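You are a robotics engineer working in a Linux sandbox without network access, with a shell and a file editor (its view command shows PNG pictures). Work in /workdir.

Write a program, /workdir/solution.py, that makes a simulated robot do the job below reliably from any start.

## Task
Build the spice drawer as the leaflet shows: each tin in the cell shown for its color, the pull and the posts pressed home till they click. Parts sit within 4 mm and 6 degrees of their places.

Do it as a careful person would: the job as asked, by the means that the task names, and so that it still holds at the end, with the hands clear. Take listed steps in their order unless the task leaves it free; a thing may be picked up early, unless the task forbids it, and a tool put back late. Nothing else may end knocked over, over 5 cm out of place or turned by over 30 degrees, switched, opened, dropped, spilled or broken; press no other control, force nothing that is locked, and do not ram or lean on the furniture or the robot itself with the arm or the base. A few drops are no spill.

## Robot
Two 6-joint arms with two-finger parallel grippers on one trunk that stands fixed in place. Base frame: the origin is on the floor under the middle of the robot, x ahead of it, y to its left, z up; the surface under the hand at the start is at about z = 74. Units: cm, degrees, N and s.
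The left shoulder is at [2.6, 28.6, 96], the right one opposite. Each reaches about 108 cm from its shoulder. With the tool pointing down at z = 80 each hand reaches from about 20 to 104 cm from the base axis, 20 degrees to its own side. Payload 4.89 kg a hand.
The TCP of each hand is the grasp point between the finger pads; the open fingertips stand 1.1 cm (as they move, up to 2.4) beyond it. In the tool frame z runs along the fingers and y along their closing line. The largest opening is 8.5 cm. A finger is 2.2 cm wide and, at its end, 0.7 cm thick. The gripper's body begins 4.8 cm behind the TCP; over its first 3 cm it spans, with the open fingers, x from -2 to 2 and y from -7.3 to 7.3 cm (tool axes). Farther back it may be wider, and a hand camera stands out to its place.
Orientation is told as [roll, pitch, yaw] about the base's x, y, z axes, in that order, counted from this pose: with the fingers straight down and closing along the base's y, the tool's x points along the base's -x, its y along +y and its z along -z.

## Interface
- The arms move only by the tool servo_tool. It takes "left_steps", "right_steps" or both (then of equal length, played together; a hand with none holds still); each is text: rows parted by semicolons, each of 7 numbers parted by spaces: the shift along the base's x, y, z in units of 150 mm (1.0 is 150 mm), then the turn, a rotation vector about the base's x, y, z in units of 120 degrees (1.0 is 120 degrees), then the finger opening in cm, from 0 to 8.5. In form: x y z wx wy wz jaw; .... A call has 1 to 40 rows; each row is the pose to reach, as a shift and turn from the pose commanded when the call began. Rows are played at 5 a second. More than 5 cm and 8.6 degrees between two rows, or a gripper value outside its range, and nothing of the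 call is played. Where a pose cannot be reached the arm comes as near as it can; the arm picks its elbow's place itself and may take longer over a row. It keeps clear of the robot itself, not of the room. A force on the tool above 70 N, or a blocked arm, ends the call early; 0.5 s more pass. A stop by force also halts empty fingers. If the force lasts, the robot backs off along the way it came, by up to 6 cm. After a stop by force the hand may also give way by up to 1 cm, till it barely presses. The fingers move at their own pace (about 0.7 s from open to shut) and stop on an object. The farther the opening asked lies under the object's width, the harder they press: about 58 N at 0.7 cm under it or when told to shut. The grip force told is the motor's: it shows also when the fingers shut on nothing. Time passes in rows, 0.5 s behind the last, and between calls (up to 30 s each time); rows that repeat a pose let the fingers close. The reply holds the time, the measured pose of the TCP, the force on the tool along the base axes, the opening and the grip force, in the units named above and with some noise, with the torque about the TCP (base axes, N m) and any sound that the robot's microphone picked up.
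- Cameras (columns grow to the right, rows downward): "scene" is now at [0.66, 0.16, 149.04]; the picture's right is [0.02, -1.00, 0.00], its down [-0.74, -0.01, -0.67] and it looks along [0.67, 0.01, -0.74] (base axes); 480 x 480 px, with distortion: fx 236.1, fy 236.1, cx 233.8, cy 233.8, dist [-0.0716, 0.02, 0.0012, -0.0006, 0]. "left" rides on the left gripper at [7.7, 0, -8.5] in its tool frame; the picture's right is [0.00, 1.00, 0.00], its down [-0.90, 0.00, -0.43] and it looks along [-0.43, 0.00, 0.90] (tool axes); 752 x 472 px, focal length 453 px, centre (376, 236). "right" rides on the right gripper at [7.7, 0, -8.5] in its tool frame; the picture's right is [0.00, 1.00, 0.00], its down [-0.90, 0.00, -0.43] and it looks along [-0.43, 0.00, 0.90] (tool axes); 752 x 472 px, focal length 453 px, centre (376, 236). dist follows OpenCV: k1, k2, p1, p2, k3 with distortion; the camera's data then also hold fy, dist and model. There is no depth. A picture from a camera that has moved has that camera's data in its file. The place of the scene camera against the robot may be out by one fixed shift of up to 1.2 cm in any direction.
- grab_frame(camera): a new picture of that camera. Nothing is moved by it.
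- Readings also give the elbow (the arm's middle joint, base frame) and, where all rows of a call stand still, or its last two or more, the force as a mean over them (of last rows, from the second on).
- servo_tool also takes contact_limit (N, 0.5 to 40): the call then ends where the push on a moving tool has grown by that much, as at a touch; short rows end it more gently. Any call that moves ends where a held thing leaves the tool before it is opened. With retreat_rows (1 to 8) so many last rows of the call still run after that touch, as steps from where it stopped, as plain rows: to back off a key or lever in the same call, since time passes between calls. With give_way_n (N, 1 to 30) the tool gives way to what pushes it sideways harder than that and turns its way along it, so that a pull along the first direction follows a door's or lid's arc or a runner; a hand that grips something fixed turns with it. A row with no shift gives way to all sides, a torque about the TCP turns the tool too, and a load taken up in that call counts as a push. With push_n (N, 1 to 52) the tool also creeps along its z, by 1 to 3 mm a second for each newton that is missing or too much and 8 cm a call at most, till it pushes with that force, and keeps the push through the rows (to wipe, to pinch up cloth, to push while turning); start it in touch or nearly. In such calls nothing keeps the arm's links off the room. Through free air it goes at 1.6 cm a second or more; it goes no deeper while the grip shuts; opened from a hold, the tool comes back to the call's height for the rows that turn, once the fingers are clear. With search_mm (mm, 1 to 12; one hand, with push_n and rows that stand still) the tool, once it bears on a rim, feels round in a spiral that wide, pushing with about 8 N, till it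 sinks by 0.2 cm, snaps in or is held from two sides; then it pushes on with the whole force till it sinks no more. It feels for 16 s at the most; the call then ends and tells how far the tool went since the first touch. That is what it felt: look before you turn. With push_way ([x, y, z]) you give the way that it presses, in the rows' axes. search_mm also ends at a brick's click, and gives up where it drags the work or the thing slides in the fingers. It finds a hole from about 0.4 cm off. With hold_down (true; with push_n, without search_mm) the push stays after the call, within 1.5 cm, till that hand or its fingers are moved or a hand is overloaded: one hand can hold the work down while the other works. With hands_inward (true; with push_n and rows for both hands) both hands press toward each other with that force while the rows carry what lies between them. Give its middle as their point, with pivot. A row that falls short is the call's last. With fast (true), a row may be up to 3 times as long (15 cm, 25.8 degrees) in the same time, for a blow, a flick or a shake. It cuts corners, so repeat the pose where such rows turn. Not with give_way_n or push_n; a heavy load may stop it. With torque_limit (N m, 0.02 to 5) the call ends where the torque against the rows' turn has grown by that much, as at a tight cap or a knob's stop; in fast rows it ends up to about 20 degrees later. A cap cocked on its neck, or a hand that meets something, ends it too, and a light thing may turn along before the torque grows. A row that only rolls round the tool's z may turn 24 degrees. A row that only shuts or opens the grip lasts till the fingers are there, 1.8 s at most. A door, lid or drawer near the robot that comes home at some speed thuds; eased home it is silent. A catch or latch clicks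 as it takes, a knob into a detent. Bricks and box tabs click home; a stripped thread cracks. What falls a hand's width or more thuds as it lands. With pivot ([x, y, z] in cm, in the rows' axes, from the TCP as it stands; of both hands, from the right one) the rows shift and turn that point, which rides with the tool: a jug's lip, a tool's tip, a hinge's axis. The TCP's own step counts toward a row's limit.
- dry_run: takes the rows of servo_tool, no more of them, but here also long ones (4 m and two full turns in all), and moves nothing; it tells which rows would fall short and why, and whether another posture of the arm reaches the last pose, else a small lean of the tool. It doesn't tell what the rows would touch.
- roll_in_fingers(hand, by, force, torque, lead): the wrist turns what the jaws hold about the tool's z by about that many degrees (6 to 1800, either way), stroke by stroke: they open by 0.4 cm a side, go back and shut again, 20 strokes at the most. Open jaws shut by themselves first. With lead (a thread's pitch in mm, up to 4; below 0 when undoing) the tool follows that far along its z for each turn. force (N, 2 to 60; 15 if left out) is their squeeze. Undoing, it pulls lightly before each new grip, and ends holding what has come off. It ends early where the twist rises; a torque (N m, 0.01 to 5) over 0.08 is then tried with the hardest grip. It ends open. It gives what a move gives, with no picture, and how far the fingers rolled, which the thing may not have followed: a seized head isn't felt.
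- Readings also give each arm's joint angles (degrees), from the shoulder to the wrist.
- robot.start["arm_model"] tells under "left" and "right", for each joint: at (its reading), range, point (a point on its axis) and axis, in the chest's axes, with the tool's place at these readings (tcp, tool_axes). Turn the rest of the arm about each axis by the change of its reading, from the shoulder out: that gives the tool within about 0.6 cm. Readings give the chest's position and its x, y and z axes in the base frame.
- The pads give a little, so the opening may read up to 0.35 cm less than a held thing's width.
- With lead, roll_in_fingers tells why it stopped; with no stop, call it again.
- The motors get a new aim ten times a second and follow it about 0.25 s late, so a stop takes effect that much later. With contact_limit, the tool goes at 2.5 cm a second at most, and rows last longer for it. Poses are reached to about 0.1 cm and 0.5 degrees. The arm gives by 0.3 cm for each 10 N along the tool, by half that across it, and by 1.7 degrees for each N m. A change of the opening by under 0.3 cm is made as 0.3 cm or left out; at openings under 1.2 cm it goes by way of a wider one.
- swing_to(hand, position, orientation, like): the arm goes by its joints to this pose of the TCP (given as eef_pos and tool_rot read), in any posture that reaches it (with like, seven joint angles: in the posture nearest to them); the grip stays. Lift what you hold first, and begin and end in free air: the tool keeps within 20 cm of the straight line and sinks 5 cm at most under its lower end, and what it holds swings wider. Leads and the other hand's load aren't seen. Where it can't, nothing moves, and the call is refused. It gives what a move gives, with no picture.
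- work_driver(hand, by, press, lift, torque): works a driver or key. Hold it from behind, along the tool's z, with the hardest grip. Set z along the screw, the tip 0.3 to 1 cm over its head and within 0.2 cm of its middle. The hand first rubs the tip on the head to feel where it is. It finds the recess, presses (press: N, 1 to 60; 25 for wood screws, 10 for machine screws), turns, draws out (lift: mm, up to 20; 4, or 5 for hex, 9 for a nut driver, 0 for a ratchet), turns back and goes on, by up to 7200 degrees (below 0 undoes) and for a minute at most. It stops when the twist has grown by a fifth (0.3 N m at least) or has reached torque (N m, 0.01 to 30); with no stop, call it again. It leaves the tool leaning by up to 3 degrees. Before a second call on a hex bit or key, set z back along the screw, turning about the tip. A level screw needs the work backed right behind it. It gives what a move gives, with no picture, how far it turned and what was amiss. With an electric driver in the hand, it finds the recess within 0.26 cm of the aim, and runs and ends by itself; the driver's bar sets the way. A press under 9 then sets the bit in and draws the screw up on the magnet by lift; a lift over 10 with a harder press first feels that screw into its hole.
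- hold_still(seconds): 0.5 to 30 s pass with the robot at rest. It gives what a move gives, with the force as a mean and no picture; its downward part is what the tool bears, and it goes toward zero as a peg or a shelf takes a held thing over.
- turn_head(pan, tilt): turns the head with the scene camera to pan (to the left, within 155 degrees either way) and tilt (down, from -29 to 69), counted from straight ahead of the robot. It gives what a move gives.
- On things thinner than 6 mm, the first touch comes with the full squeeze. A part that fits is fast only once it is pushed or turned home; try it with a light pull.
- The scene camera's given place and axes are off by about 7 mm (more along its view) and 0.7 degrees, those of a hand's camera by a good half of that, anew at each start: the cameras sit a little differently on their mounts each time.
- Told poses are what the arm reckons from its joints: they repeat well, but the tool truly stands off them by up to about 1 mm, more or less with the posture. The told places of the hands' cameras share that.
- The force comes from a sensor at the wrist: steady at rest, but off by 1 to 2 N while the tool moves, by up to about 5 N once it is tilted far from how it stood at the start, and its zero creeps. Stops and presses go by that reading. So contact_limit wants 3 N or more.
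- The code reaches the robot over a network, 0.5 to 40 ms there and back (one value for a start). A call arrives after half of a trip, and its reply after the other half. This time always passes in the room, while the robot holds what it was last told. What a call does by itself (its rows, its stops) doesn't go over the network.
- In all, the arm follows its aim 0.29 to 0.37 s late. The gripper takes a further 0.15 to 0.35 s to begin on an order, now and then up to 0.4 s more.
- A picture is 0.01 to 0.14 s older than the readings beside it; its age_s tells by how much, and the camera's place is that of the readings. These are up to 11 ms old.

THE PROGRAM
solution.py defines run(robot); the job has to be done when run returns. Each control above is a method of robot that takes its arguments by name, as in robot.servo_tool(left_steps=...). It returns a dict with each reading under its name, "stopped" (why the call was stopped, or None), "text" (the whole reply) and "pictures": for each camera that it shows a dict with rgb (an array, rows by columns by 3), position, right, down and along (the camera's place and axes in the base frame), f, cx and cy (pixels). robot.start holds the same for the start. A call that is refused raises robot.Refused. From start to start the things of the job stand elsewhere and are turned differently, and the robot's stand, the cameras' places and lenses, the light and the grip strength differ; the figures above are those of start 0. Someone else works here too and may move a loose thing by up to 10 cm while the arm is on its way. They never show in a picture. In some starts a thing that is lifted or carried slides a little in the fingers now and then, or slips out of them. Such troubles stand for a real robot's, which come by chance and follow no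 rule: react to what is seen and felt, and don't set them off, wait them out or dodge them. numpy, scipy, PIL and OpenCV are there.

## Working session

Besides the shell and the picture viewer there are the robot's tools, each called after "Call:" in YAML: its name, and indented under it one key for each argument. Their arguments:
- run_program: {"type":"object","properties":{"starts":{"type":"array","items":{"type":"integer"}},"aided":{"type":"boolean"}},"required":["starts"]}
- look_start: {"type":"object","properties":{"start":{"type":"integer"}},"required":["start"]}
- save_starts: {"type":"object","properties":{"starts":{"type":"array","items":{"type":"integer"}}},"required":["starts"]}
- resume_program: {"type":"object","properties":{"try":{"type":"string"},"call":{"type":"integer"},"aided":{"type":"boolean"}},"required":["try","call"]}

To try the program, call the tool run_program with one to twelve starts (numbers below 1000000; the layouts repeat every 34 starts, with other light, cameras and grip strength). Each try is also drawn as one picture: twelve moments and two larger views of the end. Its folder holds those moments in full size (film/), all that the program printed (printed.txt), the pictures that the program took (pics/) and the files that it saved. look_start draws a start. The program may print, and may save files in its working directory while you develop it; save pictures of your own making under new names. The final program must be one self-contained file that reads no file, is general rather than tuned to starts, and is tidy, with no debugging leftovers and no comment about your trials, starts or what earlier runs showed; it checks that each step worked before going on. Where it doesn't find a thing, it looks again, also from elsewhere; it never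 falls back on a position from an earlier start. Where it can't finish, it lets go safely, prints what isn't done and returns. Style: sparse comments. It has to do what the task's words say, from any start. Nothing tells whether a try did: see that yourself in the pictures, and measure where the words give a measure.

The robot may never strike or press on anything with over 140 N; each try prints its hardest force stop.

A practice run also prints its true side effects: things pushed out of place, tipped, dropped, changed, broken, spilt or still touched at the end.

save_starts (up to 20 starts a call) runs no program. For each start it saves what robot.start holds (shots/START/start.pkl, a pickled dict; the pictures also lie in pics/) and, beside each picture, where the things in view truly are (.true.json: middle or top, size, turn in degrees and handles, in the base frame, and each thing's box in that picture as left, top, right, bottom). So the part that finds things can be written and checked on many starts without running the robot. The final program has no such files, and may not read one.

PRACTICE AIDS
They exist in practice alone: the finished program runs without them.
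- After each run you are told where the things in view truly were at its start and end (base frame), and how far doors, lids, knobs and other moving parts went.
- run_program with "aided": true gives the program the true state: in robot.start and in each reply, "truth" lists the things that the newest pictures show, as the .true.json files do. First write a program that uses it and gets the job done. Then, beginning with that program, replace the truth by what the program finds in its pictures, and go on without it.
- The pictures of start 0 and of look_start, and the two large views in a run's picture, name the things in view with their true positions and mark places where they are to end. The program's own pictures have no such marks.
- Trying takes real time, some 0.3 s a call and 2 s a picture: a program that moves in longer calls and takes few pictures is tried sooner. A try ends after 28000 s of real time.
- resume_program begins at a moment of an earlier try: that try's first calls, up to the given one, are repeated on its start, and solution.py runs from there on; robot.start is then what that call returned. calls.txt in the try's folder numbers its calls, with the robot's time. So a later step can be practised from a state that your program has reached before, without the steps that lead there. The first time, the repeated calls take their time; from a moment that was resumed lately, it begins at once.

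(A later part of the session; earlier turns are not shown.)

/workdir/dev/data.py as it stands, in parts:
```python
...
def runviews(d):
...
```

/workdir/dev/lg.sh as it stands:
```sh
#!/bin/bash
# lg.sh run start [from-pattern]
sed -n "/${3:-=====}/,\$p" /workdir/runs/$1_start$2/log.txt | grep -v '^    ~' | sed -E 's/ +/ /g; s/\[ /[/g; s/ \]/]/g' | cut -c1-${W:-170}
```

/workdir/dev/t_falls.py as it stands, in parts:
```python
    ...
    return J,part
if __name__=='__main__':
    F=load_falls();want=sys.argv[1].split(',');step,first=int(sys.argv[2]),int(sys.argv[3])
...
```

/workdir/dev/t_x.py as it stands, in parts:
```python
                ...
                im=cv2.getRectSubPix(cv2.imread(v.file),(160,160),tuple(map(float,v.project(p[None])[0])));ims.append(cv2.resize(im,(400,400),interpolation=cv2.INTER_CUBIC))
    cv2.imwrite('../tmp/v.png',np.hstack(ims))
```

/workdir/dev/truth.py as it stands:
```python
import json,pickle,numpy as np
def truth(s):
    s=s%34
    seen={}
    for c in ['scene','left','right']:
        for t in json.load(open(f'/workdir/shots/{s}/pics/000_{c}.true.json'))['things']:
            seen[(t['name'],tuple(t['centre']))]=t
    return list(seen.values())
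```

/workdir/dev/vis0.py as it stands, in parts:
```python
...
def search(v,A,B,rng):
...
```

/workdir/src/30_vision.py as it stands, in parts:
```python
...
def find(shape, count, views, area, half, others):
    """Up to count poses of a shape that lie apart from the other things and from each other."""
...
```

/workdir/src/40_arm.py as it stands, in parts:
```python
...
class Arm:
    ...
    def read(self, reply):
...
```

Call:
run_program:
  starts: [34,36,37,38,40,41,43,44,46,47,49,50]

```text
start 34: the program ran to its end; ended at 801 s after 472 calls; force stops 0; side effects: none; picture: runs/020_start34/film.png
truly, at the start (base frame, cm): spice drawer box middle [69.7, 3.1, 77.1], turned -85.0 degrees; long divider middle [90.4, 10.7, 77.3], turned -106.0 degrees; long divider middle [93.9, 9.7, 77.3], turned -106.0 degrees; short divider middle [72.3, 42.8, 77.3], turned -10.0 degrees; short divider middle [71.6, 39.1, 77.3], turned -10.0 degrees; short divider middle [71.0, 35.3, 77.3], turned -10.0 degrees; slotted drawer front middle [69.1, 24.8, 80.6], turned -95.0 degrees; paprika tin middle [71.0, -28.7, 77.9], turned 178.0 degrees; basil tin middle [93.1, -10.9, 77.9], turned 94.0 degrees; curry tin middle [60.6, -23.6, 77.9], turned 10.0 degrees; salt tin middle [72.8, -19.9, 77.9], turned 60.0 degrees; gallery rail middle [79.6, -39.5, 76.1], turned -18.0 degrees; gallery rail middle [78.3, -43.5, 76.1], turned -18.0 degrees; edge pull middle [91.7, 31.4, 74.9], turned 173.0 degrees; rail post middle [84.2, -18.6, 78.1], turned -93.0 degrees; rail post middle [83.9, -22.8, 78.1], turned -93.0 degrees
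truly, at the end (base frame, cm): spice drawer box middle [69.7, 3.1, 77.1], turned -85.0 degrees; long divider middle [66.5, 2.3, 77.5], turned -85.0 degrees; long divider middle [73.0, 3.0, 77.5], turned -85.0 degrees; short divider middle [70.3, -3.9, 77.5], turned 5.0 degrees; short divider middle [69.7, 2.6, 77.5], turned 5.0 degrees; short divider middle [69.1, 9.2, 77.5], turned 5.0 degrees; slotted drawer front middle [68.3, 18.0, 80.2], turned -85.0 degrees; paprika tin middle [68.8, 12.6, 78.7], turned -176.0 degrees; basil tin middle [75.9, 6.5, 78.7], turned 99.0 degrees; curry tin middle [63.4, -1.3, 78.7], turned 16.0 degrees; salt tin middle [70.6, -7.1, 78.7], turned 66.0 degrees; gallery rail middle [59.4, 1.7, 84.3], turned -85.0 degrees; gallery rail middle [80.1, 3.6, 84.3], turned 95.0 degrees; edge pull middle [68.2, 18.8, 85.2], turned -85.0 degrees; rail post middle [60.3, -9.3, 81.9], turned -100.0 degrees; slotted rest middle [71.6, 39.1, 75.2], turned -10.0 degrees
The spice drawer is built.

start 36: the program ran to its end; ended at 832 s after 514 calls; force stops 0; side effects: none; picture: runs/020_start36/film.png
truly, at the start (base frame, cm): spice drawer box middle [72.9, 4.8, 77.1], turned -95.0 degrees; long divider middle [90.6, 1.2, 77.3], turned -86.0 degrees; long divider middle [94.2, 1.5, 77.3], turned -86.0 degrees; short divider middle [72.9, 40.6, 77.3], turned -4.0 degrees; short divider middle [72.6, 36.8, 77.3], turned -4.0 degrees; short divider middle [72.3, 33.0, 77.3], turned -4.0 degrees; slotted drawer front middle [75.4, 25.2, 80.6], turned -88.0 degrees; paprika tin middle [65.9, -19.1, 77.9], turned 6.0 degrees; basil tin middle [97.4, -23.6, 77.9], turned -37.0 degrees; curry tin middle [80.0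, -49.3, 77.9], turned 58.0 degrees; salt tin middle [74.9, -18.2, 77.9], turned 113.0 degrees; gallery rail middle [70.8, -31.3, 76.1], turned -15.0 degrees; gallery rail middle [69.7, -35.4, 76.1], turned -15.0 degrees; edge pull middle [93.6, 45.0, 74.9], turned 9.0 degrees; rail post middle [87.0, -21.6, 78.1], turned -89.0 degrees; rail post middle [87.1, -25.8, 78.1], turned -89.0 degrees
truly, at the end (base frame, cm): spice drawer box middle [72.9, 4.8, 77.1], turned -95.0 degrees; long divider middle [69.6, 4.6, 77.5], turned -95.0 degrees; long divider middle [76.2, 4.1, 77.5], turned -95.0 degrees; short divider middle [73.4, 10.9, 77.5], turned -4.0 degrees; short divider middle [72.9, 4.3, 77.5], turned -5.0 degrees; short divider middle [72.4, -2.3, 77.5], turned -5.0 degrees; slotted drawer front middle [74.1, 19.8, 80.2], turned -95.0 degrees; paprika tin middle [73.7, 14.2, 78.7], turned 1.0 degrees; basil tin middle [79.8, 7.1, 78.7], turned -41.0 degrees; curry tin middle [66.0, 1.6, 78.7], turned 54.0 degrees; salt tin middle [72.0, -5.5, 78.7], turned 108.0 degrees; gallery rail middle [62.5, 5.2, 84.3], turned -95.0 degrees; gallery rail middle [83.2, 3.5, 84.3], turned -95.0 degrees; edge pull middle [74.2, 20.6, 85.2], turned -95.0 degrees; rail post middle [61.6, -5.8, 81.9], turned -95.0 degrees; rail rest middle [70.2, -33.3, 74.8], turned -105.0 degrees
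The spice drawer is built.

start 37: the program ran to its end; ended at 807 s after 487 calls; force stops 0; side effects: none; picture: runs/020_start37/film.png
truly, at the start (base frame, cm): spice drawer box middle [70.4, 0.9, 77.1], turned -92.0 degrees; long divider middle [89.5, -5.1, 77.3], turned -86.0 degrees; long divider middle [93.1, -4.9, 77.3], turned -86.0 degrees; short divider middle [69.0, 42.1, 77.3], turned 20.0 degrees; short divider middle [70.3, 38.6, 77.3], turned 20.0 degrees; short divider middle [71.7, 35.0, 77.3], turned 20.0 degrees; slotted drawer front middle [71.5, 22.3, 80.6], turned -82.0 degrees; paprika tin middle [95.5, -32.7, 77.9], turned 144.0 degrees; basil tin middle [71.1, -20.2, 77.9], turned -100.0 degrees; curry tin middle [84.7, -45.7, 77.9], turned -22.0 degrees; salt tin middle [69.6, -30.7, 77.9], turned -72.0 degrees; gallery rail middle [67.0, -38.5, 76.1], turned -2.0 degrees; gallery rail middle [66.9, -42.7, 76.1], turned -2.0 degrees; edge pull middle [93.0, 25.6, 74.9], turned -176.0 degrees; rail post middle [82.5, -19.9, 78.1], turned -99.0 degrees; rail post middle [81.9, -24.0, 78.1], turned -99.0 degrees
truly, at the end (base frame, cm): spice drawer box middle [70.5, 0.9, 77.1], turned -92.0 degrees; long divider middle [67.2, 0.4, 77.5], turned -91.0 degrees; long divider middle [73.8, 0.3, 77.5], turned -91.0 degrees; short divider middle [70.3, -6.3, 77.5], turned -2.0 degrees; short divider middle [70.4, 0.4, 77.5], turned -1.0 degrees; short divider middle [70.6, 6.9, 77.5], turned -1.0 degrees; slotted drawer front middle [70.9, 15.8, 80.2], turned -91.0 degrees; paprika tin middle [70.6, 10.2, 78.7], turned 173.0 degrees; basil tin middle [77.2, 3.6, 78.7], turned -102.0 degrees; curry tin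 middle [63.8, -2.7, 78.7], turned -24.0 degrees; salt tin middle [70.2, -9.5, 78.7], turned -73.0 degrees; gallery rail middle [60.1, 0.7, 84.3], turned -92.0 degrees; gallery rail middle [80.9, 0.1, 84.3], turned 88.0 degrees; edge pull middle [70.9, 16.6, 85.2], turned -92.0 degrees; rail post middle [59.8, -10.4, 81.9], turned -107.0 degrees; rail rest middle [66.9, -40.6, 74.8], turned -92.0 degrees
The spice drawer is built.

start 38: the program ran to its end; ended at 1890 s after 992 calls; force stops 0; side effects: none; picture: runs/020_start38/film.png
truly, at the start (base frame, cm): spice drawer box middle [69.9, -3.7, 77.1], turned -86.0 degrees; long divider middle [87.2, -5.3, 77.3], turned -92.0 degrees; long divider middle [90.8, -5.4, 77.3], turned -92.0 degrees; short divider middle [73.9, 38.0, 77.3], turned 4.0 degrees; short divider middle [74.2, 34.2, 77.3], turned 4.0 degrees; short divider middle [74.5, 30.4, 77.3], turned 4.0 degrees; slotted drawer front middle [76.3, 16.9, 80.6], turned -92.0 degrees; paprika tin middle [69.5, -34.9, 77.9], turned -105.0 degrees; basil tin middle [68.5, -24.5, 77.9], turned -101.0 degrees; curry tin middle [53.2, -26.5, 77.9], turned 11.0 degrees; salt tin middle [79.8, -54.4, 77.9], turned 47.0 degrees; gallery rail middle [72.0, -41.7, 76.1], turned 0.0 degrees; gallery rail middle [72.0, -45.9, 76.1], turned 0.0 degrees; edge pull middle [92.7, 42.5, 74.9], turned 23.0 degrees; rail post middle [85.1, -24.1, 78.1], turned -91.0 degrees; rail post middle [85.0, -28.3, 78.1], turned -91.0 degrees
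truly, at the end (base frame, cm): spice drawer box middle [70.9, -2.6, 77.1], turned -89.0 degrees; long divider middle [67.5, -3.2, 77.5], turned -89.0 degrees; long divider middle [74.1, -3.1, 77.5], turned -89.0 degrees; short divider middle [70.8, -3.1, 77.5], turned 1.0 degrees; short divider middle [70.7, 3.4, 77.5], turned 1.0 degrees; short divider middle [70.9, -9.7, 77.5], turned 1.0 degrees; slotted drawer front middle [70.7, 12.4, 80.2], turned -89.0 degrees; paprika tin middle [69.5, -34.9, 77.9], turned -105.0 degrees; basil tin middle [68.5, -24.5, 77.9], turned -101.0 degrees; curry tin middle [53.2, -26.5, 77.9], turned 11.0 degrees; salt tin middle [79.8, -54.4, 77.9], turned 47.0 degrees; gallery rail middle [72.0, -41.7, 76.1], turned 0.0 degrees; gallery rail middle [72.0, -45.9, 76.1], turned 0.0 degrees; edge pull middle [92.9, 42.6, 74.9], turned 23.0 degrees; rail post middle [85.1, -24.1, 78.1], turned -91.0 degrees; rail post middle [85.0, -28.3, 78.1], turned -91.0 degrees
Stopped: the pull would not go in. Not fitted: blue tin, yellow tin, green tin, red tin, post, post, post, post, rail, rail, pull.

start 40: the program ran to its end; ended at 761 s after 473 calls; force stops 0; side effects: none; picture: runs/020_start40/film.png
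truly, at the start (base frame, cm): spice drawer box middle [68.1, 4.9, 77.1], turned -91.0 degrees; long divider middle [89.6, 5.1, 77.3], turned -109.0 degrees; long divider middle [93.0, 4.0, 77.3], turned -109.0 degrees; short divider middle [81.7, 42.9, 77.3], turned 7.0 degrees; short divider middle [82.1, 39.1, 77.3], turned 7.0 degrees; short divider middle [82.6, 35.4, 77.3], turned 7.0 degrees; slotted drawer front middle [69.5, 26.2, 80.6], turned -92.0 degrees; paprika tin middle [63.0, -17.7, 77.9], turned 59.0 degrees; basil tin middle [57.8, -29.8, 77.9], turned 71.0 degrees; curry tin middle [83.4, -47.1, 77.9], turned -8.0 degrees; salt tin middle [79.9, -17.6, 77.9], turned -97.0 degrees; gallery rail middle [75.8, -36.1, 76.1], turned -3.0 degrees; gallery rail middle [75.5, -40.3, 76.1], turned -3.0 degrees; edge pull middle [93.3, 23.1, 74.9], turned 99.0 degrees; rail post middle [93.0, -15.6, 78.1], turned -84.0 degrees; rail post middle [93.4, -19.7, 78.1], turned -84.0 degrees
truly, at the end (base frame, cm): spice drawer box middle [68.1, 4.9, 77.1], turned -91.0 degrees; long divider middle [64.8, 4.4, 77.5], turned -91.0 degrees; long divider middle [71.4, 4.3, 77.5], turned -91.0 degrees; short divider middle [68.0, -2.2, 77.5], turned -1.0 degrees; short divider middle [68.2, 11.0, 77.5], turned -1.0 degrees; short divider middle [68.2, 4.4, 77.5], turned -1.0 degrees; slotted drawer front middle [68.4, 19.9, 80.2], turned -91.0 degrees; paprika tin middle [68.3, 14.3, 78.7], turned 57.0 degrees; basil tin middle [74.8, 7.6, 78.7], turned 70.0 degrees; curry tin middle [61.5, 1.2, 78.7], turned -9.0 degrees; salt tin middle [67.9, -5.5, 78.7], turned -98.0 degrees; gallery rail middle [78.6, 4.1, 84.3], turned 89.0 degrees; gallery rail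 middle [57.8, 4.6, 84.3], turned -91.0 degrees; edge pull middle [68.4, 20.7, 85.2], turned -91.0 degrees
The spice drawer is built.

start 41: the program ran to its end; ended at 116 s after 72 calls; force stops 0; side effects: none; picture: runs/020_start41/film.png
truly, at the start (base frame, cm): spice drawer box middle [69.9, 5.2, 77.1], turned -88.0 degrees; long divider middle [88.7, 9.6, 77.3], turned -89.0 degrees; long divider middle [92.3, 9.7, 77.3], turned -89.0 degrees; short divider middle [82.7, 44.2, 77.3], turned -18.0 degrees; short divider middle [81.6, 40.6, 77.3], turned -18.0 degrees; short divider middle [80.4, 37.0, 77.3], turned -18.0 degrees; slotted drawer front middle [73.4, 25.3, 80.6], turned -88.0 degrees; paprika tin middle [69.3, -19.5, 77.9], turned 53.0 degrees; basil tin middle [94.2, -27.8, 77.9], turned 29.0 degrees; curry tin middle [59.9, -20.2, 77.9], turned -48.0 degrees; salt tin middle [81.1, -50.2, 77.9], turned 0.0 degrees; gallery rail middle [74.0, -36.7, 76.1], turned 0.0 degrees; gallery rail middle [74.0, -40.9, 76.1], turned 0.0 degrees; edge pull middle [101.7, 37.5, 74.9], turned 104.0 degrees; rail post middle [83.5, -18.2, 78.1], turned -90.0 degrees; rail post middle [83.5, -22.4, 78.1], turned -90.0 degrees
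truly, at the end (base frame, cm): spice drawer box middle [69.9, 5.2, 77.1], turned -88.0 degrees; long divider middle [88.7, 9.6, 77.3], turned -89.0 degrees; long divider middle [92.3, 9.7, 77.3], turned -89.0 degrees; short divider middle [82.7, 44.2, 77.3], turned -18.0 degrees; short divider middle [81.6, 40.6, 77.3], turned -18.0 degrees; short divider middle [80.4, 37.0, 77.3], turned -18.0 degrees; slotted drawer front middle [73.4, 25.3, 80.6], turned -88.0 degrees; paprika tin middle [69.3, -19.5, 77.9], turned 53.0 degrees; basil tin middle [94.2, -27.8, 77.9], turned 29.0 degrees; curry tin middle [59.9, -20.2, 77.9], turned -48.0 degrees; salt tin middle [81.1, -50.2, 77.9], turned 0.0 degrees; gallery rail middle [74.0, -36.7, 76.1], turned 0.0 degrees; gallery rail middle [74.0, -40.9, 76.1], turned 0.0 degrees; edge pull middle [101.7, 37.5, 74.9], turned 104.0 degrees; rail post middle [83.5, -18.2, 78.1], turned -90.0 degrees; rail post middle [83.5, -22.4, 78.1], turned -90.0 degrees
Stopped: the yellow tin was not found. Not fitted: front, blue tin, yellow tin, green tin, red tin, short divider, short divider, short divider, long divider, long divider, post, post, post, post, rail, rail, pull.

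start 43: the program ran to its end; ended at 779 s after 484 calls; force stops 0; side effects: none; picture: runs/020_start43/film.png
truly, at the start (base frame, cm): spice drawer box middle [69.8, 4.7, 77.1], turned -92.0 degrees; long divider middle [91.2, -4.2, 77.3], turned -92.0 degrees; long divider middle [94.8, -4.3, 77.3], turned -92.0 degrees; short divider middle [65.1, 42.0, 77.3], turned -2.0 degrees; short divider middle [64.9, 38.2, 77.3], turned -2.0 degrees; short divider middle [64.8, 34.4, 77.3], turned -2.0 degrees; slotted drawer front middle [72.5, 26.0, 80.6], turned -85.0 degrees; paprika tin middle [74.9, -50.7, 77.9], turned -133.0 degrees; basil tin middle [71.8, -16.4, 77.9], turned 18.0 degrees; curry tin middle [61.7, -29.1, 77.9], turned 151.0 degrees; salt tin middle [74.5, -28.4, 77.9], turned -68.0 degrees; gallery rail middle [77.8, -38.1, 76.1], turned -10.0 degrees; gallery rail middle [77.1, -42.2, 76.1], turned -10.0 degrees; edge pull middle [95.1, 34.7, 74.9], turned 141.0 degrees; rail post middle [83.9, -18.2, 78.1], turned -84.0 degrees; rail post middle [84.4, -22.3, 78.1], turned -84.0 degrees
truly, at the end (base frame, cm): spice drawer box middle [69.8, 4.7, 77.1], turned -92.0 degrees; long divider middle [66.5, 4.3, 77.5], turned -92.0 degrees; long divider middle [73.1, 4.1, 77.5], turned -92.0 degrees; short divider middle [70.0, 10.8, 77.5], turned -2.0 degrees; short divider middle [69.6, -2.5, 77.5], turned -2.0 degrees; short divider middle [69.8, 4.2, 77.5], turned -2.0 degrees; slotted drawer front middle [70.2, 19.6, 80.2], turned -92.0 degrees; paprika tin middle [70.2, 14.1, 78.7], turned 90.0 degrees; basil tin middle [76.5, 7.3, 78.7], turned 17.0 degrees; curry tin middle [63.3, 1.0, 78.7], turned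 149.0 degrees; salt tin middle [69.6, -5.7, 78.7], turned -70.0 degrees; gallery rail middle [59.4, 4.5, 84.3], turned -91.0 degrees; gallery rail middle [80.2, 3.9, 84.3], turned 88.0 degrees; edge pull middle [70.2, 20.4, 85.2], turned -92.0 degrees; rail post middle [79.9, -7.1, 81.9], turned -77.0 degrees; rail post middle [80.5, 14.9, 81.9], turned -77.0 degrees
The spice drawer is built.

start 44: the program ran to its end; ended at 788 s after 477 calls; force stops 0; side effects: none; picture: runs/020_start44/film.png
truly, at the start (base frame, cm): spice drawer box middle [67.2, 3.7, 77.1], turned -94.0 degrees; long divider middle [86.5, 5.8, 77.3], turned -83.0 degrees; long divider middle [90.1, 6.2, 77.3], turned -83.0 degrees; short divider middle [71.4, 44.9, 77.3], turned 24.0 degrees; short divider middle [72.9, 41.4, 77.3], turned 24.0 degrees; short divider middle [74.4, 37.9, 77.3], turned 24.0 degrees; slotted drawer front middle [70.2, 25.8, 80.6], turned -98.0 degrees; paprika tin middle [56.6, -31.0, 77.9], turned -80.0 degrees; basil tin middle [79.6, -18.8, 77.9], turned -162.0 degrees; curry tin middle [67.0, -19.4, 77.9], turned -143.0 degrees; salt tin middle [69.1, -29.2, 77.9], turned -5.0 degrees; gallery rail middle [74.1, -40.2, 76.1], turned -12.0 degrees; gallery rail middle [73.2, -44.3, 76.1], turned -12.0 degrees; edge pull middle [97.7, 27.1, 74.9], turned -152.0 degrees; rail post middle [90.5, -14.6, 78.1], turned -90.0 degrees; rail post middle [90.5, -18.8, 78.1], turned -90.0 degrees
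truly, at the end (base frame, cm): spice drawer box middle [67.2, 3.7, 77.1], turned -94.0 degrees; long divider middle [63.9, 3.5, 77.5], turned -94.0 degrees; long divider middle [70.4, 3.1, 77.5], turned -94.0 degrees; short divider middle [67.6, 9.8, 77.5], turned -4.0 degrees; short divider middle [67.2, 3.3, 77.5], turned -4.0 degrees; short divider middle [66.7, -3.3, 77.5], turned -4.0 degrees; slotted drawer front middle [68.2, 18.7, 80.2], turned -94.0 degrees; paprika tin middle [67.7, 13.2, 78.7], turned -84.0 degrees; basil tin middle [74.0, 6.1, 78.7], turned -166.0 degrees; curry tin middle [60.4, 0.4, 78.7], turned -147.0 degrees; salt tin middle [66.6, -6.6, 78.7], turned -9.0 degrees; gallery rail middle [56.8, 3.9, 84.3], turned -94.0 degrees; gallery rail middle [77.5, 2.6, 84.3], turned 86.0 degrees; edge pull middle [68.2, 19.5, 85.2], turned -94.0 degrees; rail post middle [76.8, -8.4, 81.9], turned -94.0 degrees; rail post middle [78.2, 13.6, 81.9], turned -92.0 degrees
The spice drawer is built.

start 46: the program ran to its end; ended at 1908 s after 992 calls; force stops 0; side effects: none; picture: runs/020_start46/film.png
truly, at the start (base frame, cm): spice drawer box middle [69.9, 4.3, 77.1], turned -90.0 degrees; long divider middle [86.6, 5.0, 77.3], turned -82.0 degrees; long divider middle [90.1, 5.6, 77.3], turned -82.0 degrees; short divider middle [69.4, 44.4, 77.3], turned 29.0 degrees; short divider middle [71.2, 41.0, 77.3], turned 29.0 degrees; short divider middle [73.1, 37.7, 77.3], turned 29.0 degrees; slotted drawer front middle [72.0, 26.6, 80.6], turned -84.0 degrees; paprika tin middle [69.7, -18.1, 77.9], turned -151.0 degrees; basil tin middle [66.1, -49.2, 77.9], turned -42.0 degrees; curry tin middle [60.2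, -22.3, 77.9], turned 165.0 degrees; salt tin middle [69.3, -27.9, 77.9], turned -94.0 degrees; gallery rail middle [76.0, -36.8, 76.1], turned -1.0 degrees; gallery rail middle [75.9, -41.0, 76.1], turned -1.0 degrees; edge pull middle [93.1, 45.4, 74.9], turned 35.0 degrees; rail post middle [84.6, -17.9, 78.1], turned -92.0 degrees; rail post middle [84.4, -22.1, 78.1], turned -92.0 degrees
truly, at the end (base frame, cm): spice drawer box middle [69.8, 4.5, 77.1], turned -89.0 degrees; long divider middle [66.5, 4.0, 77.5], turned -89.0 degrees; long divider middle [73.1, 4.1, 77.5], turned -89.0 degrees; short divider middle [69.9, 4.0, 77.5], turned 1.0 degrees; short divider middle [69.9, -2.6, 77.5], turned 1.0 degrees; short divider middle [69.7, 10.6, 77.5], turned 1.0 degrees; slotted drawer front middle [69.5, 19.6, 80.2], turned -89.0 degrees; paprika tin middle [69.7, -18.1, 77.9], turned -151.0 degrees; basil tin middle [66.1, -49.2, 77.9], turned -42.0 degrees; curry tin middle [60.2, -22.3, 77.9], turned 165.0 degrees; salt tin middle [69.3, -27.9, 77.9], turned -94.0 degrees; gallery rail middle [76.0, -36.8, 76.1], turned -1.0 degrees; gallery rail middle [75.9, -41.0, 76.1], turned -1.0 degrees; edge pull middle [93.0, 45.2, 74.9], turned 34.0 degrees; rail post middle [84.6, -17.9, 78.1], turned -92.0 degrees; rail post middle [84.4, -22.1, 78.1], turned -92.0 degrees
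Stopped: the pull would not go in. Not fitted: blue tin, yellow tin, green tin, red tin, post, post, post, post, rail, rail, pull.

start 47: the program ran to its end; ended at 874 s after 533 calls; force stops 0; side effects: none; picture: runs/020_start47/film.png
truly, at the start (base frame, cm): spice drawer box middle [66.9, -2.3, 77.1], turned -80.0 degrees; long divider middle [86.5, -6.3, 77.3], turned -90.0 degrees; long divider middle [90.1, -6.3, 77.3], turned -90.0 degrees; short divider middle [65.6, 36.4, 77.3], turned 10.0 degrees; short divider middle [66.2, 32.7, 77.3], turned 10.0 degrees; short divider middle [66.9, 29.0, 77.3], turned 10.0 degrees; slotted drawer front middle [68.5, 19.7, 80.6], turned -89.0 degrees; paprika tin middle [94.5, -35.6, 77.9], turned -21.0 degrees; basil tin middle [71.6, -25.6, 77.9], turned -95.0 degrees; curry tin middle [63.7, -26.1, 77.9], turned -83.0 degrees; salt tin middle [65.2, -34.8, 77.9], turned -83.0 degrees; gallery rail middle [72.2, -45.8, 76.1], turned -14.0 degrees; gallery rail middle [71.2, -49.9, 76.1], turned -14.0 degrees; edge pull middle [86.0, 28.9, 74.9], turned 165.0 degrees; rail post middle [82.9, -25.0, 78.1], turned -89.0 degrees; rail post middle [82.9, -29.2, 78.1], turned -89.0 degrees
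truly, at the end (base frame, cm): spice drawer box middle [66.9, -2.3, 77.1], turned -80.0 degrees; long divider middle [63.8, -3.3, 77.5], turned -80.0 degrees; long divider middle [70.3, -2.2, 77.5], turned -80.0 degrees; short divider middle [65.9, 3.7, 77.5], turned 10.0 degrees; short divider middle [67.0, -2.8, 77.5], turned 10.0 degrees; short divider middle [68.2, -9.2, 77.5], turned 10.0 degrees; slotted drawer front middle [64.3, 12.4, 80.2], turned -80.0 degrees; paprika tin middle [65.4, 7.0, 78.7], turned -25.0 degrees; basil tin middle [73.0, 1.5, 78.7], turned -100.0 degrees; curry tin middle [61.1, -7.2, 78.7], turned -87.0 degrees; salt tin middle [68.8, -12.6, 78.7], turned -88.0 degrees; gallery rail middle [77.2, -0.9, 84.3], turned -80.0 degrees; gallery rail middle [56.8, -4.6, 84.3], turned -80.0 degrees; edge pull middle [64.1, 13.2, 85.2], turned -80.0 degrees; rail post middle [79.2, -11.8, 81.9], turned -92.0 degrees; rail post middle [75.4, 9.9, 81.9], turned -97.0 degrees
The spice drawer is built.

start 49: the program ran to its end; ended at 818 s after 479 calls; force stops 0; side effects: none; picture: runs/020_start49/film.png
truly, at the start (base frame, cm): spice drawer box middle [74.9, 5.5, 77.1], turned -88.0 degrees; long divider middle [91.0, 6.6, 77.3], turned -88.0 degrees; long divider middle [94.6, 6.7, 77.3], turned -88.0 degrees; short divider middle [70.9, 42.9, 77.3], turned -7.0 degrees; short divider middle [70.5, 39.1, 77.3], turned -7.0 degrees; short divider middle [70.0, 35.4, 77.3], turned -7.0 degrees; slotted drawer front middle [77.5, 25.9, 80.6], turned -90.0 degrees; paprika tin middle [65.4, -16.9, 77.9], turned 64.0 degrees; basil tin middle [66.2, -27.5, 77.9], turned 144.0 degrees; curry tin middle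 [99.0, -22.5, 77.9], turned -90.0 degrees; salt tin middle [77.6, -28.9, 77.9], turned 32.0 degrees; gallery rail middle [78.3, -41.6, 76.1], turned 31.0 degrees; gallery rail middle [80.5, -45.2, 76.1], turned 31.0 degrees; edge pull middle [89.1, 34.8, 74.9], turned 139.0 degrees; rail post middle [88.9, -17.4, 78.1], turned -89.0 degrees; rail post middle [88.9, -21.6, 78.1], turned -89.0 degrees
truly, at the end (base frame, cm): spice drawer box middle [75.0, 5.5, 77.1], turned -88.0 degrees; long divider middle [71.8, 4.9, 77.5], turned -88.0 degrees; long divider middle [78.4, 5.2, 77.5], turned -88.0 degrees; short divider middle [74.8, 11.6, 77.5], turned 2.0 degrees; short divider middle [75.1, 5.0, 77.5], turned 2.0 degrees; short divider middle [75.3, -1.5, 77.5], turned 2.0 degrees; slotted drawer front middle [74.4, 20.5, 80.2], turned -88.0 degrees; paprika tin middle [74.6, 15.0, 78.7], turned 65.0 degrees; basil tin middle [81.5, 8.6, 78.7], turned 144.0 degrees; curry tin middle [68.6, 1.5, 78.7], turned -74.0 degrees; salt tin middle [75.4, -4.9, 78.7], turned 33.0 degrees; gallery rail middle [64.7, 4.7, 84.3], turned 92.0 degrees; gallery rail middle [85.4, 5.4, 84.3], turned -88.0 degrees; edge pull middle [74.4, 21.3, 85.2], turned -88.0 degrees; rail post middle [85.9, -5.6, 81.9], turned -87.0 degrees; rail post middle [85.0, 16.4, 81.9], turned -88.0 degrees
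The spice drawer is built.

start 50: the program ran to its end; ended at 780 s after 473 calls; force stops 0; side effects: none; picture: runs/020_start50/film.png
truly, at the start (base frame, cm): spice drawer box middle [72.0, 1.2, 77.1], turned -91.0 degrees; long divider middle [91.3, -3.3, 77.3], turned -91.0 degrees; long divider middle [94.9, -3.3, 77.3], turned -91.0 degrees; short divider middle [77.4, 40.5, 77.3], turned -23.0 degrees; short divider middle [75.9, 37.0, 77.3], turned -23.0 degrees; short divider middle [74.4, 33.4, 77.3], turned -23.0 degrees; slotted drawer front middle [69.7, 21.1, 80.6], turned -87.0 degrees; paprika tin middle [76.6, -33.6, 77.9], turned 151.0 degrees; basil tin middle [73.2, -24.3, 77.9], turned -125.0 degrees; curry tin middle [63.2, -24.6, 77.9], turned -96.0 degrees; salt tin middle [61.8, -53.2, 77.9], turned 179.0 degrees; gallery rail middle [76.3, -42.0, 76.1], turned -2.0 degrees; gallery rail middle [76.1, -46.2, 76.1], turned -2.0 degrees; edge pull middle [92.3, 22.7, 74.9], turned 18.0 degrees; rail post middle [90.0, -23.8, 78.1], turned -86.0 degrees; rail post middle [90.4, -28.0, 78.1], turned -86.0 degrees
truly, at the end (base frame, cm): spice drawer box middle [72.0, 1.2, 77.1], turned -91.0 degrees; long divider middle [68.7, 0.8, 77.5], turned -91.0 degrees; long divider middle [75.3, 0.7, 77.5], turned -91.0 degrees; short divider middle [72.2, 7.3, 77.5], turned -1.0 degrees; short divider middle [72.0, -5.8, 77.5], turned -1.0 degrees; short divider middle [72.0, 0.8, 77.5], turned -1.0 degrees; slotted drawer front middle [72.2, 16.2, 80.2], turned -91.0 degrees; paprika tin middle [72.1, 10.6, 78.7], turned 151.0 degrees; basil tin middle [78.7, 4.0, 78.7], turned -125.0 degrees; curry tin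 middle [65.4, -2.5, 78.7], turned -96.0 degrees; salt tin middle [71.9, -9.1, 78.7], turned 178.0 degrees; gallery rail middle [61.6, 0.9, 84.3], turned -91.0 degrees; gallery rail middle [82.4, 0.6, 84.3], turned 90.0 degrees; edge pull middle [72.2, 16.9, 85.2], turned -91.0 degrees; rail post middle [61.5, -10.1, 81.9], turned -91.0 degrees
The spice drawer is built.
```

```bash
cd /workdir; for s in 38 46; do echo "#### $s"; grep -E '^(which way|calibrated|pull)' runs/020_start$s/log.txt; W=150 dev/lg.sh 020 $s '===== front' | head -52; done; grep -v '^    ~' runs/020_start41/log.txt | cut -c1-200
```

```text
#### 38
calibrated left [-0.33 -0.02 -0.01 -0.17  0.16  0.06  0.19] 6 [69.97 -4.23 80.24] [93.93 -0.01 -0.02]
calibrated right [ 0.03  0.05 -0.43 -0.    0.5   0.32  0.12] 6 [69.95 -4.15 80.33] [94.04 -0.01 -0.03]
pull [92.76 42.45 75.85] 113.3
which way box -85.96332095416118 19.033708163383224
which way front 177.89604333404773 27.853576406454447
which way pull 113.3445373059061 13.107798530557027
===== front
chose front left 0.1 w 1.8 grip [0. 0. -1.01] [0. -0. 0.] at [177.9 0. 0.] 3.4 0
sight front #176 q 0.86 n 64 [-0.04 -0.02 0.01]
in hand #182 q 0.56 n 21 [-0. 0.04 0.02] loose 0.91 [-0.07 0.14 0.01]
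box q 0.80 n 168 [-0.07 0.05 0.03 -0.03] [0. 0.01 0.01 0.03]
in hand #185 q 0.82 n 21 [0. 0.08 0.05] loose 0.85 [-0.06 0.2 -0.58]
base q 0.73 n 17 [0.01 0.02 0. 0.02] [0.02 0.02 0.02 0.11]
 depth -0.38 at [-0.06 -0.01] F [0. 0. 0.] M [0. 0. 0.]
 depth -0.08 at [-0.05 0.03] F [-0.41 1.33 0.5] M [0.04 -0.05 0.06]
 depth -0.05 at [-0.03 0.06] F [0.37 1.08 4.9] M [0.07 -0.13 0.07]
 sweep 0 0.3
 depth 0.11 at [-0.04 -0.01] F [0.18 1.19 0.5] M [-0.01 -0.04 0.08]
 depth 0.32 at [-0.05 -0.04] F [0.17 0.99 0.2] M [-0.01 -0.03 0.02]
 depth 0.52 at [-0.08 -0.01] F [0.41 0.17 0.4] M [0.05 -0.01 0.04]
 depth 0.75 at [-0.07 0.02] F [0.35 0.68 -0.1] M [-0.05 0. 0.01]
 left -0.08
seated #201 q 0.88 n 64 [-0.21 -0.15 0.14 0. 0.5 -0.11]
===== pull
chose pull left 0.9 w 3.8 grip [0. 0. 1.] [180. -0. 0.] at [-66.66 0. -0.] 5.8 0
sight pull #203 q 0.70 n 52 [-0.03 -0.01 -0.13]
in hand #209 q 0.49 n 47 [-0.02 -0.03 -0.36] loose 0.65 [-0.12 -0.01 0.83]
box q 0.61 n 66 [-0.01 -0.05 0.03 -0.09] [0.01 0.01 0.01 0.05]
in hand #212 q 0.50 n 47 [-0.01 -0. 0.2] loose 0.59 [-0.19 -0.17 1.]
base q 0.87 n 16 [-0.08 -0.14 0. -0.01] [0.01 0.01 0.02 0.06]
 depth -0.34 at [-0.01 0.02] F [0. 0. 0.] M [0. 0. 0.]
 depth -0.11 at [-0.03 0.02] F [0.01 0.1 0.5] M [-0.03 0.03 -0.03]
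 depth -0.06 at [-0.02 0.02] F [0.78 -0.35 4.2] M [-0. -0.15 -0.03]
 sweep 0 0.3
 depth 0.07 at [-0.04 0.04] F [0.09 -0.21 -0.3] M [0.01 0.01 0.]
 depth 0.19 at [-0.07 0.05] F [0.97 -0.47 3.1] M [0.03 0.19 0.01]
 sweep 0.15 0.3
 depth 0.17 at [0.1 -0.02] F [-2.03 -0.37 1.6] M [-0.05 0.01 -0.03]
 depth 0.18 at [0.05 0.02] F [1.67 -0.51 3.5] M [-0.01 0.14 -0.01]
 sweep -0.3 0.3
 depth 0.18 at [-0.26 -0.02] F [4.01 -1.47 4.4] M [-0.02 0.04 0.06]
 depth 0.19 at [-0.26 -0.03] F [1.78 -0.32 4.2] M [-0.01 0.12 0.03]
 sweep 0.45 0.4
 depth 0.19 at [0.17 -0.11] F [-3.82 -1.65 3.3] M [-0.03 -0.05 -0.06]
 depth 0.19 at [0.16 -0.1] F [0.96 -0.67 3.9] M [-0.01 0.15 0.01]
 sweep -0.6 0.4
 depth 0.22 at [-0.36 -0.06] F [4.12 -1.28 4.] M [-0.04 0.03 -0.01]
 depth 0.22 at [-0.35 -0.08] F [1.07 -0.47 3.4] M [-0.01 0.11 -0.01]
 left 1.48
in hand #230 q 0.48 n 47 [-0.02 -0.03 -0.25] loose 0.62 [-0.11 0.02 0.79]
box q 0.67 n 53 [-0. 0.13 -0.05 -0.22] [0.01 0.02 0.01 0.06]
in hand #233 q 0.48 n 48 [-0.03 -0.05 -0.11] loose 0.64 [-0.11 -0.01 0.19]
base q 0.88 n 17 [0.01 -0.14 0. 0.02] [0.01 0.01 0.02 0.06]
 depth -0.40 at [-0.05 -0.01] F [0. 0. 0.] M [0. 0. 0.]
 depth -0.07 at [-0.03 -0.01] F [-0.32 -0.28 0.1] M [0.06 -0.04 -0.01]
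 depth 0.15 at [-0.02 -0.03] F [-0.01 -0.1 -0.1] M [0.04 -0.02 -0.01]
 depth 0.18 at [-0.02 -0.03] F [0.68 -0.34 4.7] M [0.03 -0.08 -0.03]
 sweep 0 0.3
#### 46
calibrated left [-0.03  0.03  0.05 -0.35 -0.5  -0.06  0.08] 6 [69.94  3.84 80.5 ] [90.46  0.01 -0.01]
calibrated right [ 0.09 -0.22 -0.33  0.21  0.05 -0.47 -0.28] 6 [69.92  3.73 80.36] [90.29  0.01 -0.04]
pull [93.14 45.39 75.85] 124.8
which way box -89.71379317792146 10.763535156701042
which way front -174.48248924010025 14.16765936452233
which way pull 124.83886524905037 4.392573777245401
which way pull 124.85968158113769 0.1757927702408537
which way pull 124.52513320686076 8.573956884532032
which way pull -55.02574826912965 3.9093466347542503
which way pull 124.93822150752992 5.540918297376223
which way pull -54.657417263325584 7.428867066265738
which way pull 124.88007440576102 6.304973659959501
===== front
chose front left 0.1 w 1.8 grip [0. 0. -1.01] [0. -0. 0.] at [-174.48 0. 0.] 3.4 0
sight front #191 q 0.68 n 64 [0.01 0.08 -0.04]
in hand #197 q 0.53 n 23 [-0.01 0.02 -0.05] loose 0.91 [-0.16 0.36 0.1]
box q 0.83 n 161 [-0.02 0.14 0.01 0.05] [0. 0.01 0.01 0.03]
in hand #200 q 0.48 n 23 [-0.01 -0.06 -0.02] loose 0.77 [-0.21 0.4 -0.34]
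base q 0.84 n 31 [0.01 -0.01 -0.01 0.01] [0.01 0.02 0.02 0.06]
 depth -0.40 at [0.03 0.02] F [0. 0. 0.] M [0. 0. 0.]
 depth -0.10 at [0.02 0.03] F [0.19 -1.2 0.2] M [0.02 -0.02 0.02]
 depth 0.07 at [-0.01 0.06] F [0.09 -1.1 0.2] M [-0.13 0.07 0.05]
 depth 0.11 at [0.03 0.05] F [2.68 -1.03 5.] M [-0.06 0.09 0.01]
 depth 0.33 at [0.05 0.02] F [-0.51 -0.69 -0.3] M [0.02 -0.12 0.09]
 depth 0.51 at [0.04 0.01] F [0.1 0.1 0.2] M [-0.01 -0.03 0.07]
 depth 0.71 at [0.07 0.01] F [0.1 -0. 0.4] M [0.04 -0.02 0.03]
 left -0.12
seated #214 q 0.88 n 64 [0.01 0.06 0.03 0. 0.31 -0.05]
===== pull
chose pull left 0.9 w 3.8 grip [0. 0. 1.] [180. -0. 0.] at [-55.12 -0. -0.] 5.8 0
sight pull #216 q 0.70 n 52 [-0.13 0.01 0.16]
in hand #222 q 0.48 n 46 [0.02 -0.01 -0.07] loose 0.61 [-0. 0.2 0.66]
box q 0.75 n 64 [-0. -0.19 0.02 0.] [0.01 0.01 0.01 0.04]
in hand #225 q 0.36 n 47 [-0.03 0.06 0.05] loose 0.62 [0. 0.19 0.46]
base q 0.83 n 15 [-0.01 0.06 0. 0.04] [0.01 0.01 0.02 0.11]
 depth -0.35 at [0.02 0.] F [0. 0. 0.] M [0. 0. 0.]
 depth -0.03 at [0.02 0.] F [0.2 0.3 0.2] M [-0.03 0.03 0.02]
 depth 0.08 at [0.03 -0.02] F [-0.4 0. 1.2] M [0.01 -0.04 0.]
 depth 0.10 at [0.02 -0.02] F [-0.61 -0.19 4.9] M [0.04 -0.27 -0.01]
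 sweep 0 0.3
 depth 0.12 at [-0. -0.11] F [0.08 -1. 5.3] M [-0.06 -0.22 -0.07]
 sweep 0.15 0.3
 depth 0.14 at [0.13 -0.07] F [-0.01 -0.9 5.3] M [-0.11 -0.22 -0.07]
 sweep -0.3 0.3
 depth 0.20 at [-0.12 -0.11] F [0.68 -1.51 4.7] M [-0.09 -0.14 -0.1]
 sweep 0.45 0.4
 depth 0.21 at [0.31 -0.15] F [0.08 -1.4 3.5] M [-0.05 -0.12 -0.07]
 sweep -0.6 0.4
 depth 0.33 at [-0.24 -0.03] F [0.6 -0.11 0.6] M [0. 0.1 -0.01]
 depth 0.35 at [-0.25 -0.03] F [2.09 -0.42 4.1] M [0.03 0.2 0.]
 depth 0.36 at [-0.24 -0.04] F [0.19 -0.3 3.6] M [0.01 0.28 0.02]
 left 1.34
in hand #240 q 0.41 n 48 [-0.03 -0.01 -0.14] loose 0.65 [0. 0.2 -1.03]
box q 0.63 n 63 [0.04 0.03 -0.01 0.04] [0.01 0.01 0.01 0.05]
in hand #243 q 0.34 n 48 [-0.03 -0.01 -0.14] loose 0.67 [0.01 0.22 -1.2]
base q 0.80 n 15 [0.04 -0.16 0. -0.1] [0.01 0.01 0.02 0.11]
 depth -0.38 at [-0.06 0.01] F [0. 0. 0.] M [0. 0. 0.]
 depth -0.13 at [-0.05 -0.01] F [0. 0.2 0.1] M [-0.03 -0.01 -0.01]
 depth 0.10 at [-0.04 0.01] F [0.4 0.39 0.2] M [-0.03 0.07 -0.]
 depth 0.20 at [-0.02 -0.01] F [0. 0.3 2.4] M [-0.03 -0.08 -0.01]
 sweep 0 0.3
 depth 0.19 at [0. -0.06] F [-0.5 -0.29 0.6] M [-0.02 -0.08 -0.04]
 depth 0.21 at [-0.01 -0.06] F [0.19 -0.5 5.9] M [-0.02 -0.28 -0.05]
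 sweep 0.15 0.3
calibrated left [ 0.2   0.4   0.09 -0.    0.24 -0.08  0.08] 6 [69.92  4.67 80.36] [92.2   0.01 -0.01]
calibrated right [-0.11  0.08 -0.21 -0.1   0.21  0.12 -0.06] 6 [69.87  4.72 80.2 ] [92.25  0.02 -0.02]
Stopped: the yellow tin was not found. Not fitted: front, blue tin, yellow tin, green tin, red tin, short divider, short divider, short divider, long divider, long divider, post, post, post, post, rai
```

```bash
cd /workdir/dev; cat > t_pull.py <<'E'
from data import *
import re
def pull_views(d):
    L=open(d+'/log.txt').read();k=L.index('===== pull');L=L[k:];L=L[:L.find('=====',8)]
    return int(re.search(r'sight pull #(\d+)',L)[1]),[int(x) for x in re.findall(r'in hand #(\d+)',L)]
if __name__=='__main__':
    ims=[]
    for s in (38,46,34,47):
        d='/workdir/runs/020_start%d'%s;V=runviews(d);a,b=pull_views(d)
        for k in (a,b[0],b[1]):
            im=cv2.imread(V[k].file)[::-1,::-1].astype(float);c=im[60:400,200:552];c=(255*np.clip(c/np.quantile(c,.99),0,1)**.65).astype(np.uint8).copy();cv2.putText(c,'%d #%d'%(s,k),(5,20),0,.6,(0,255,255),2);ims.append(c)
    cv2.imwrite('../tmp/v.png',np.vstack([np.hstack(ims[i::3]) for i in range(3)]))
E
python3 t_pull.py
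```

```text
(no output)
```

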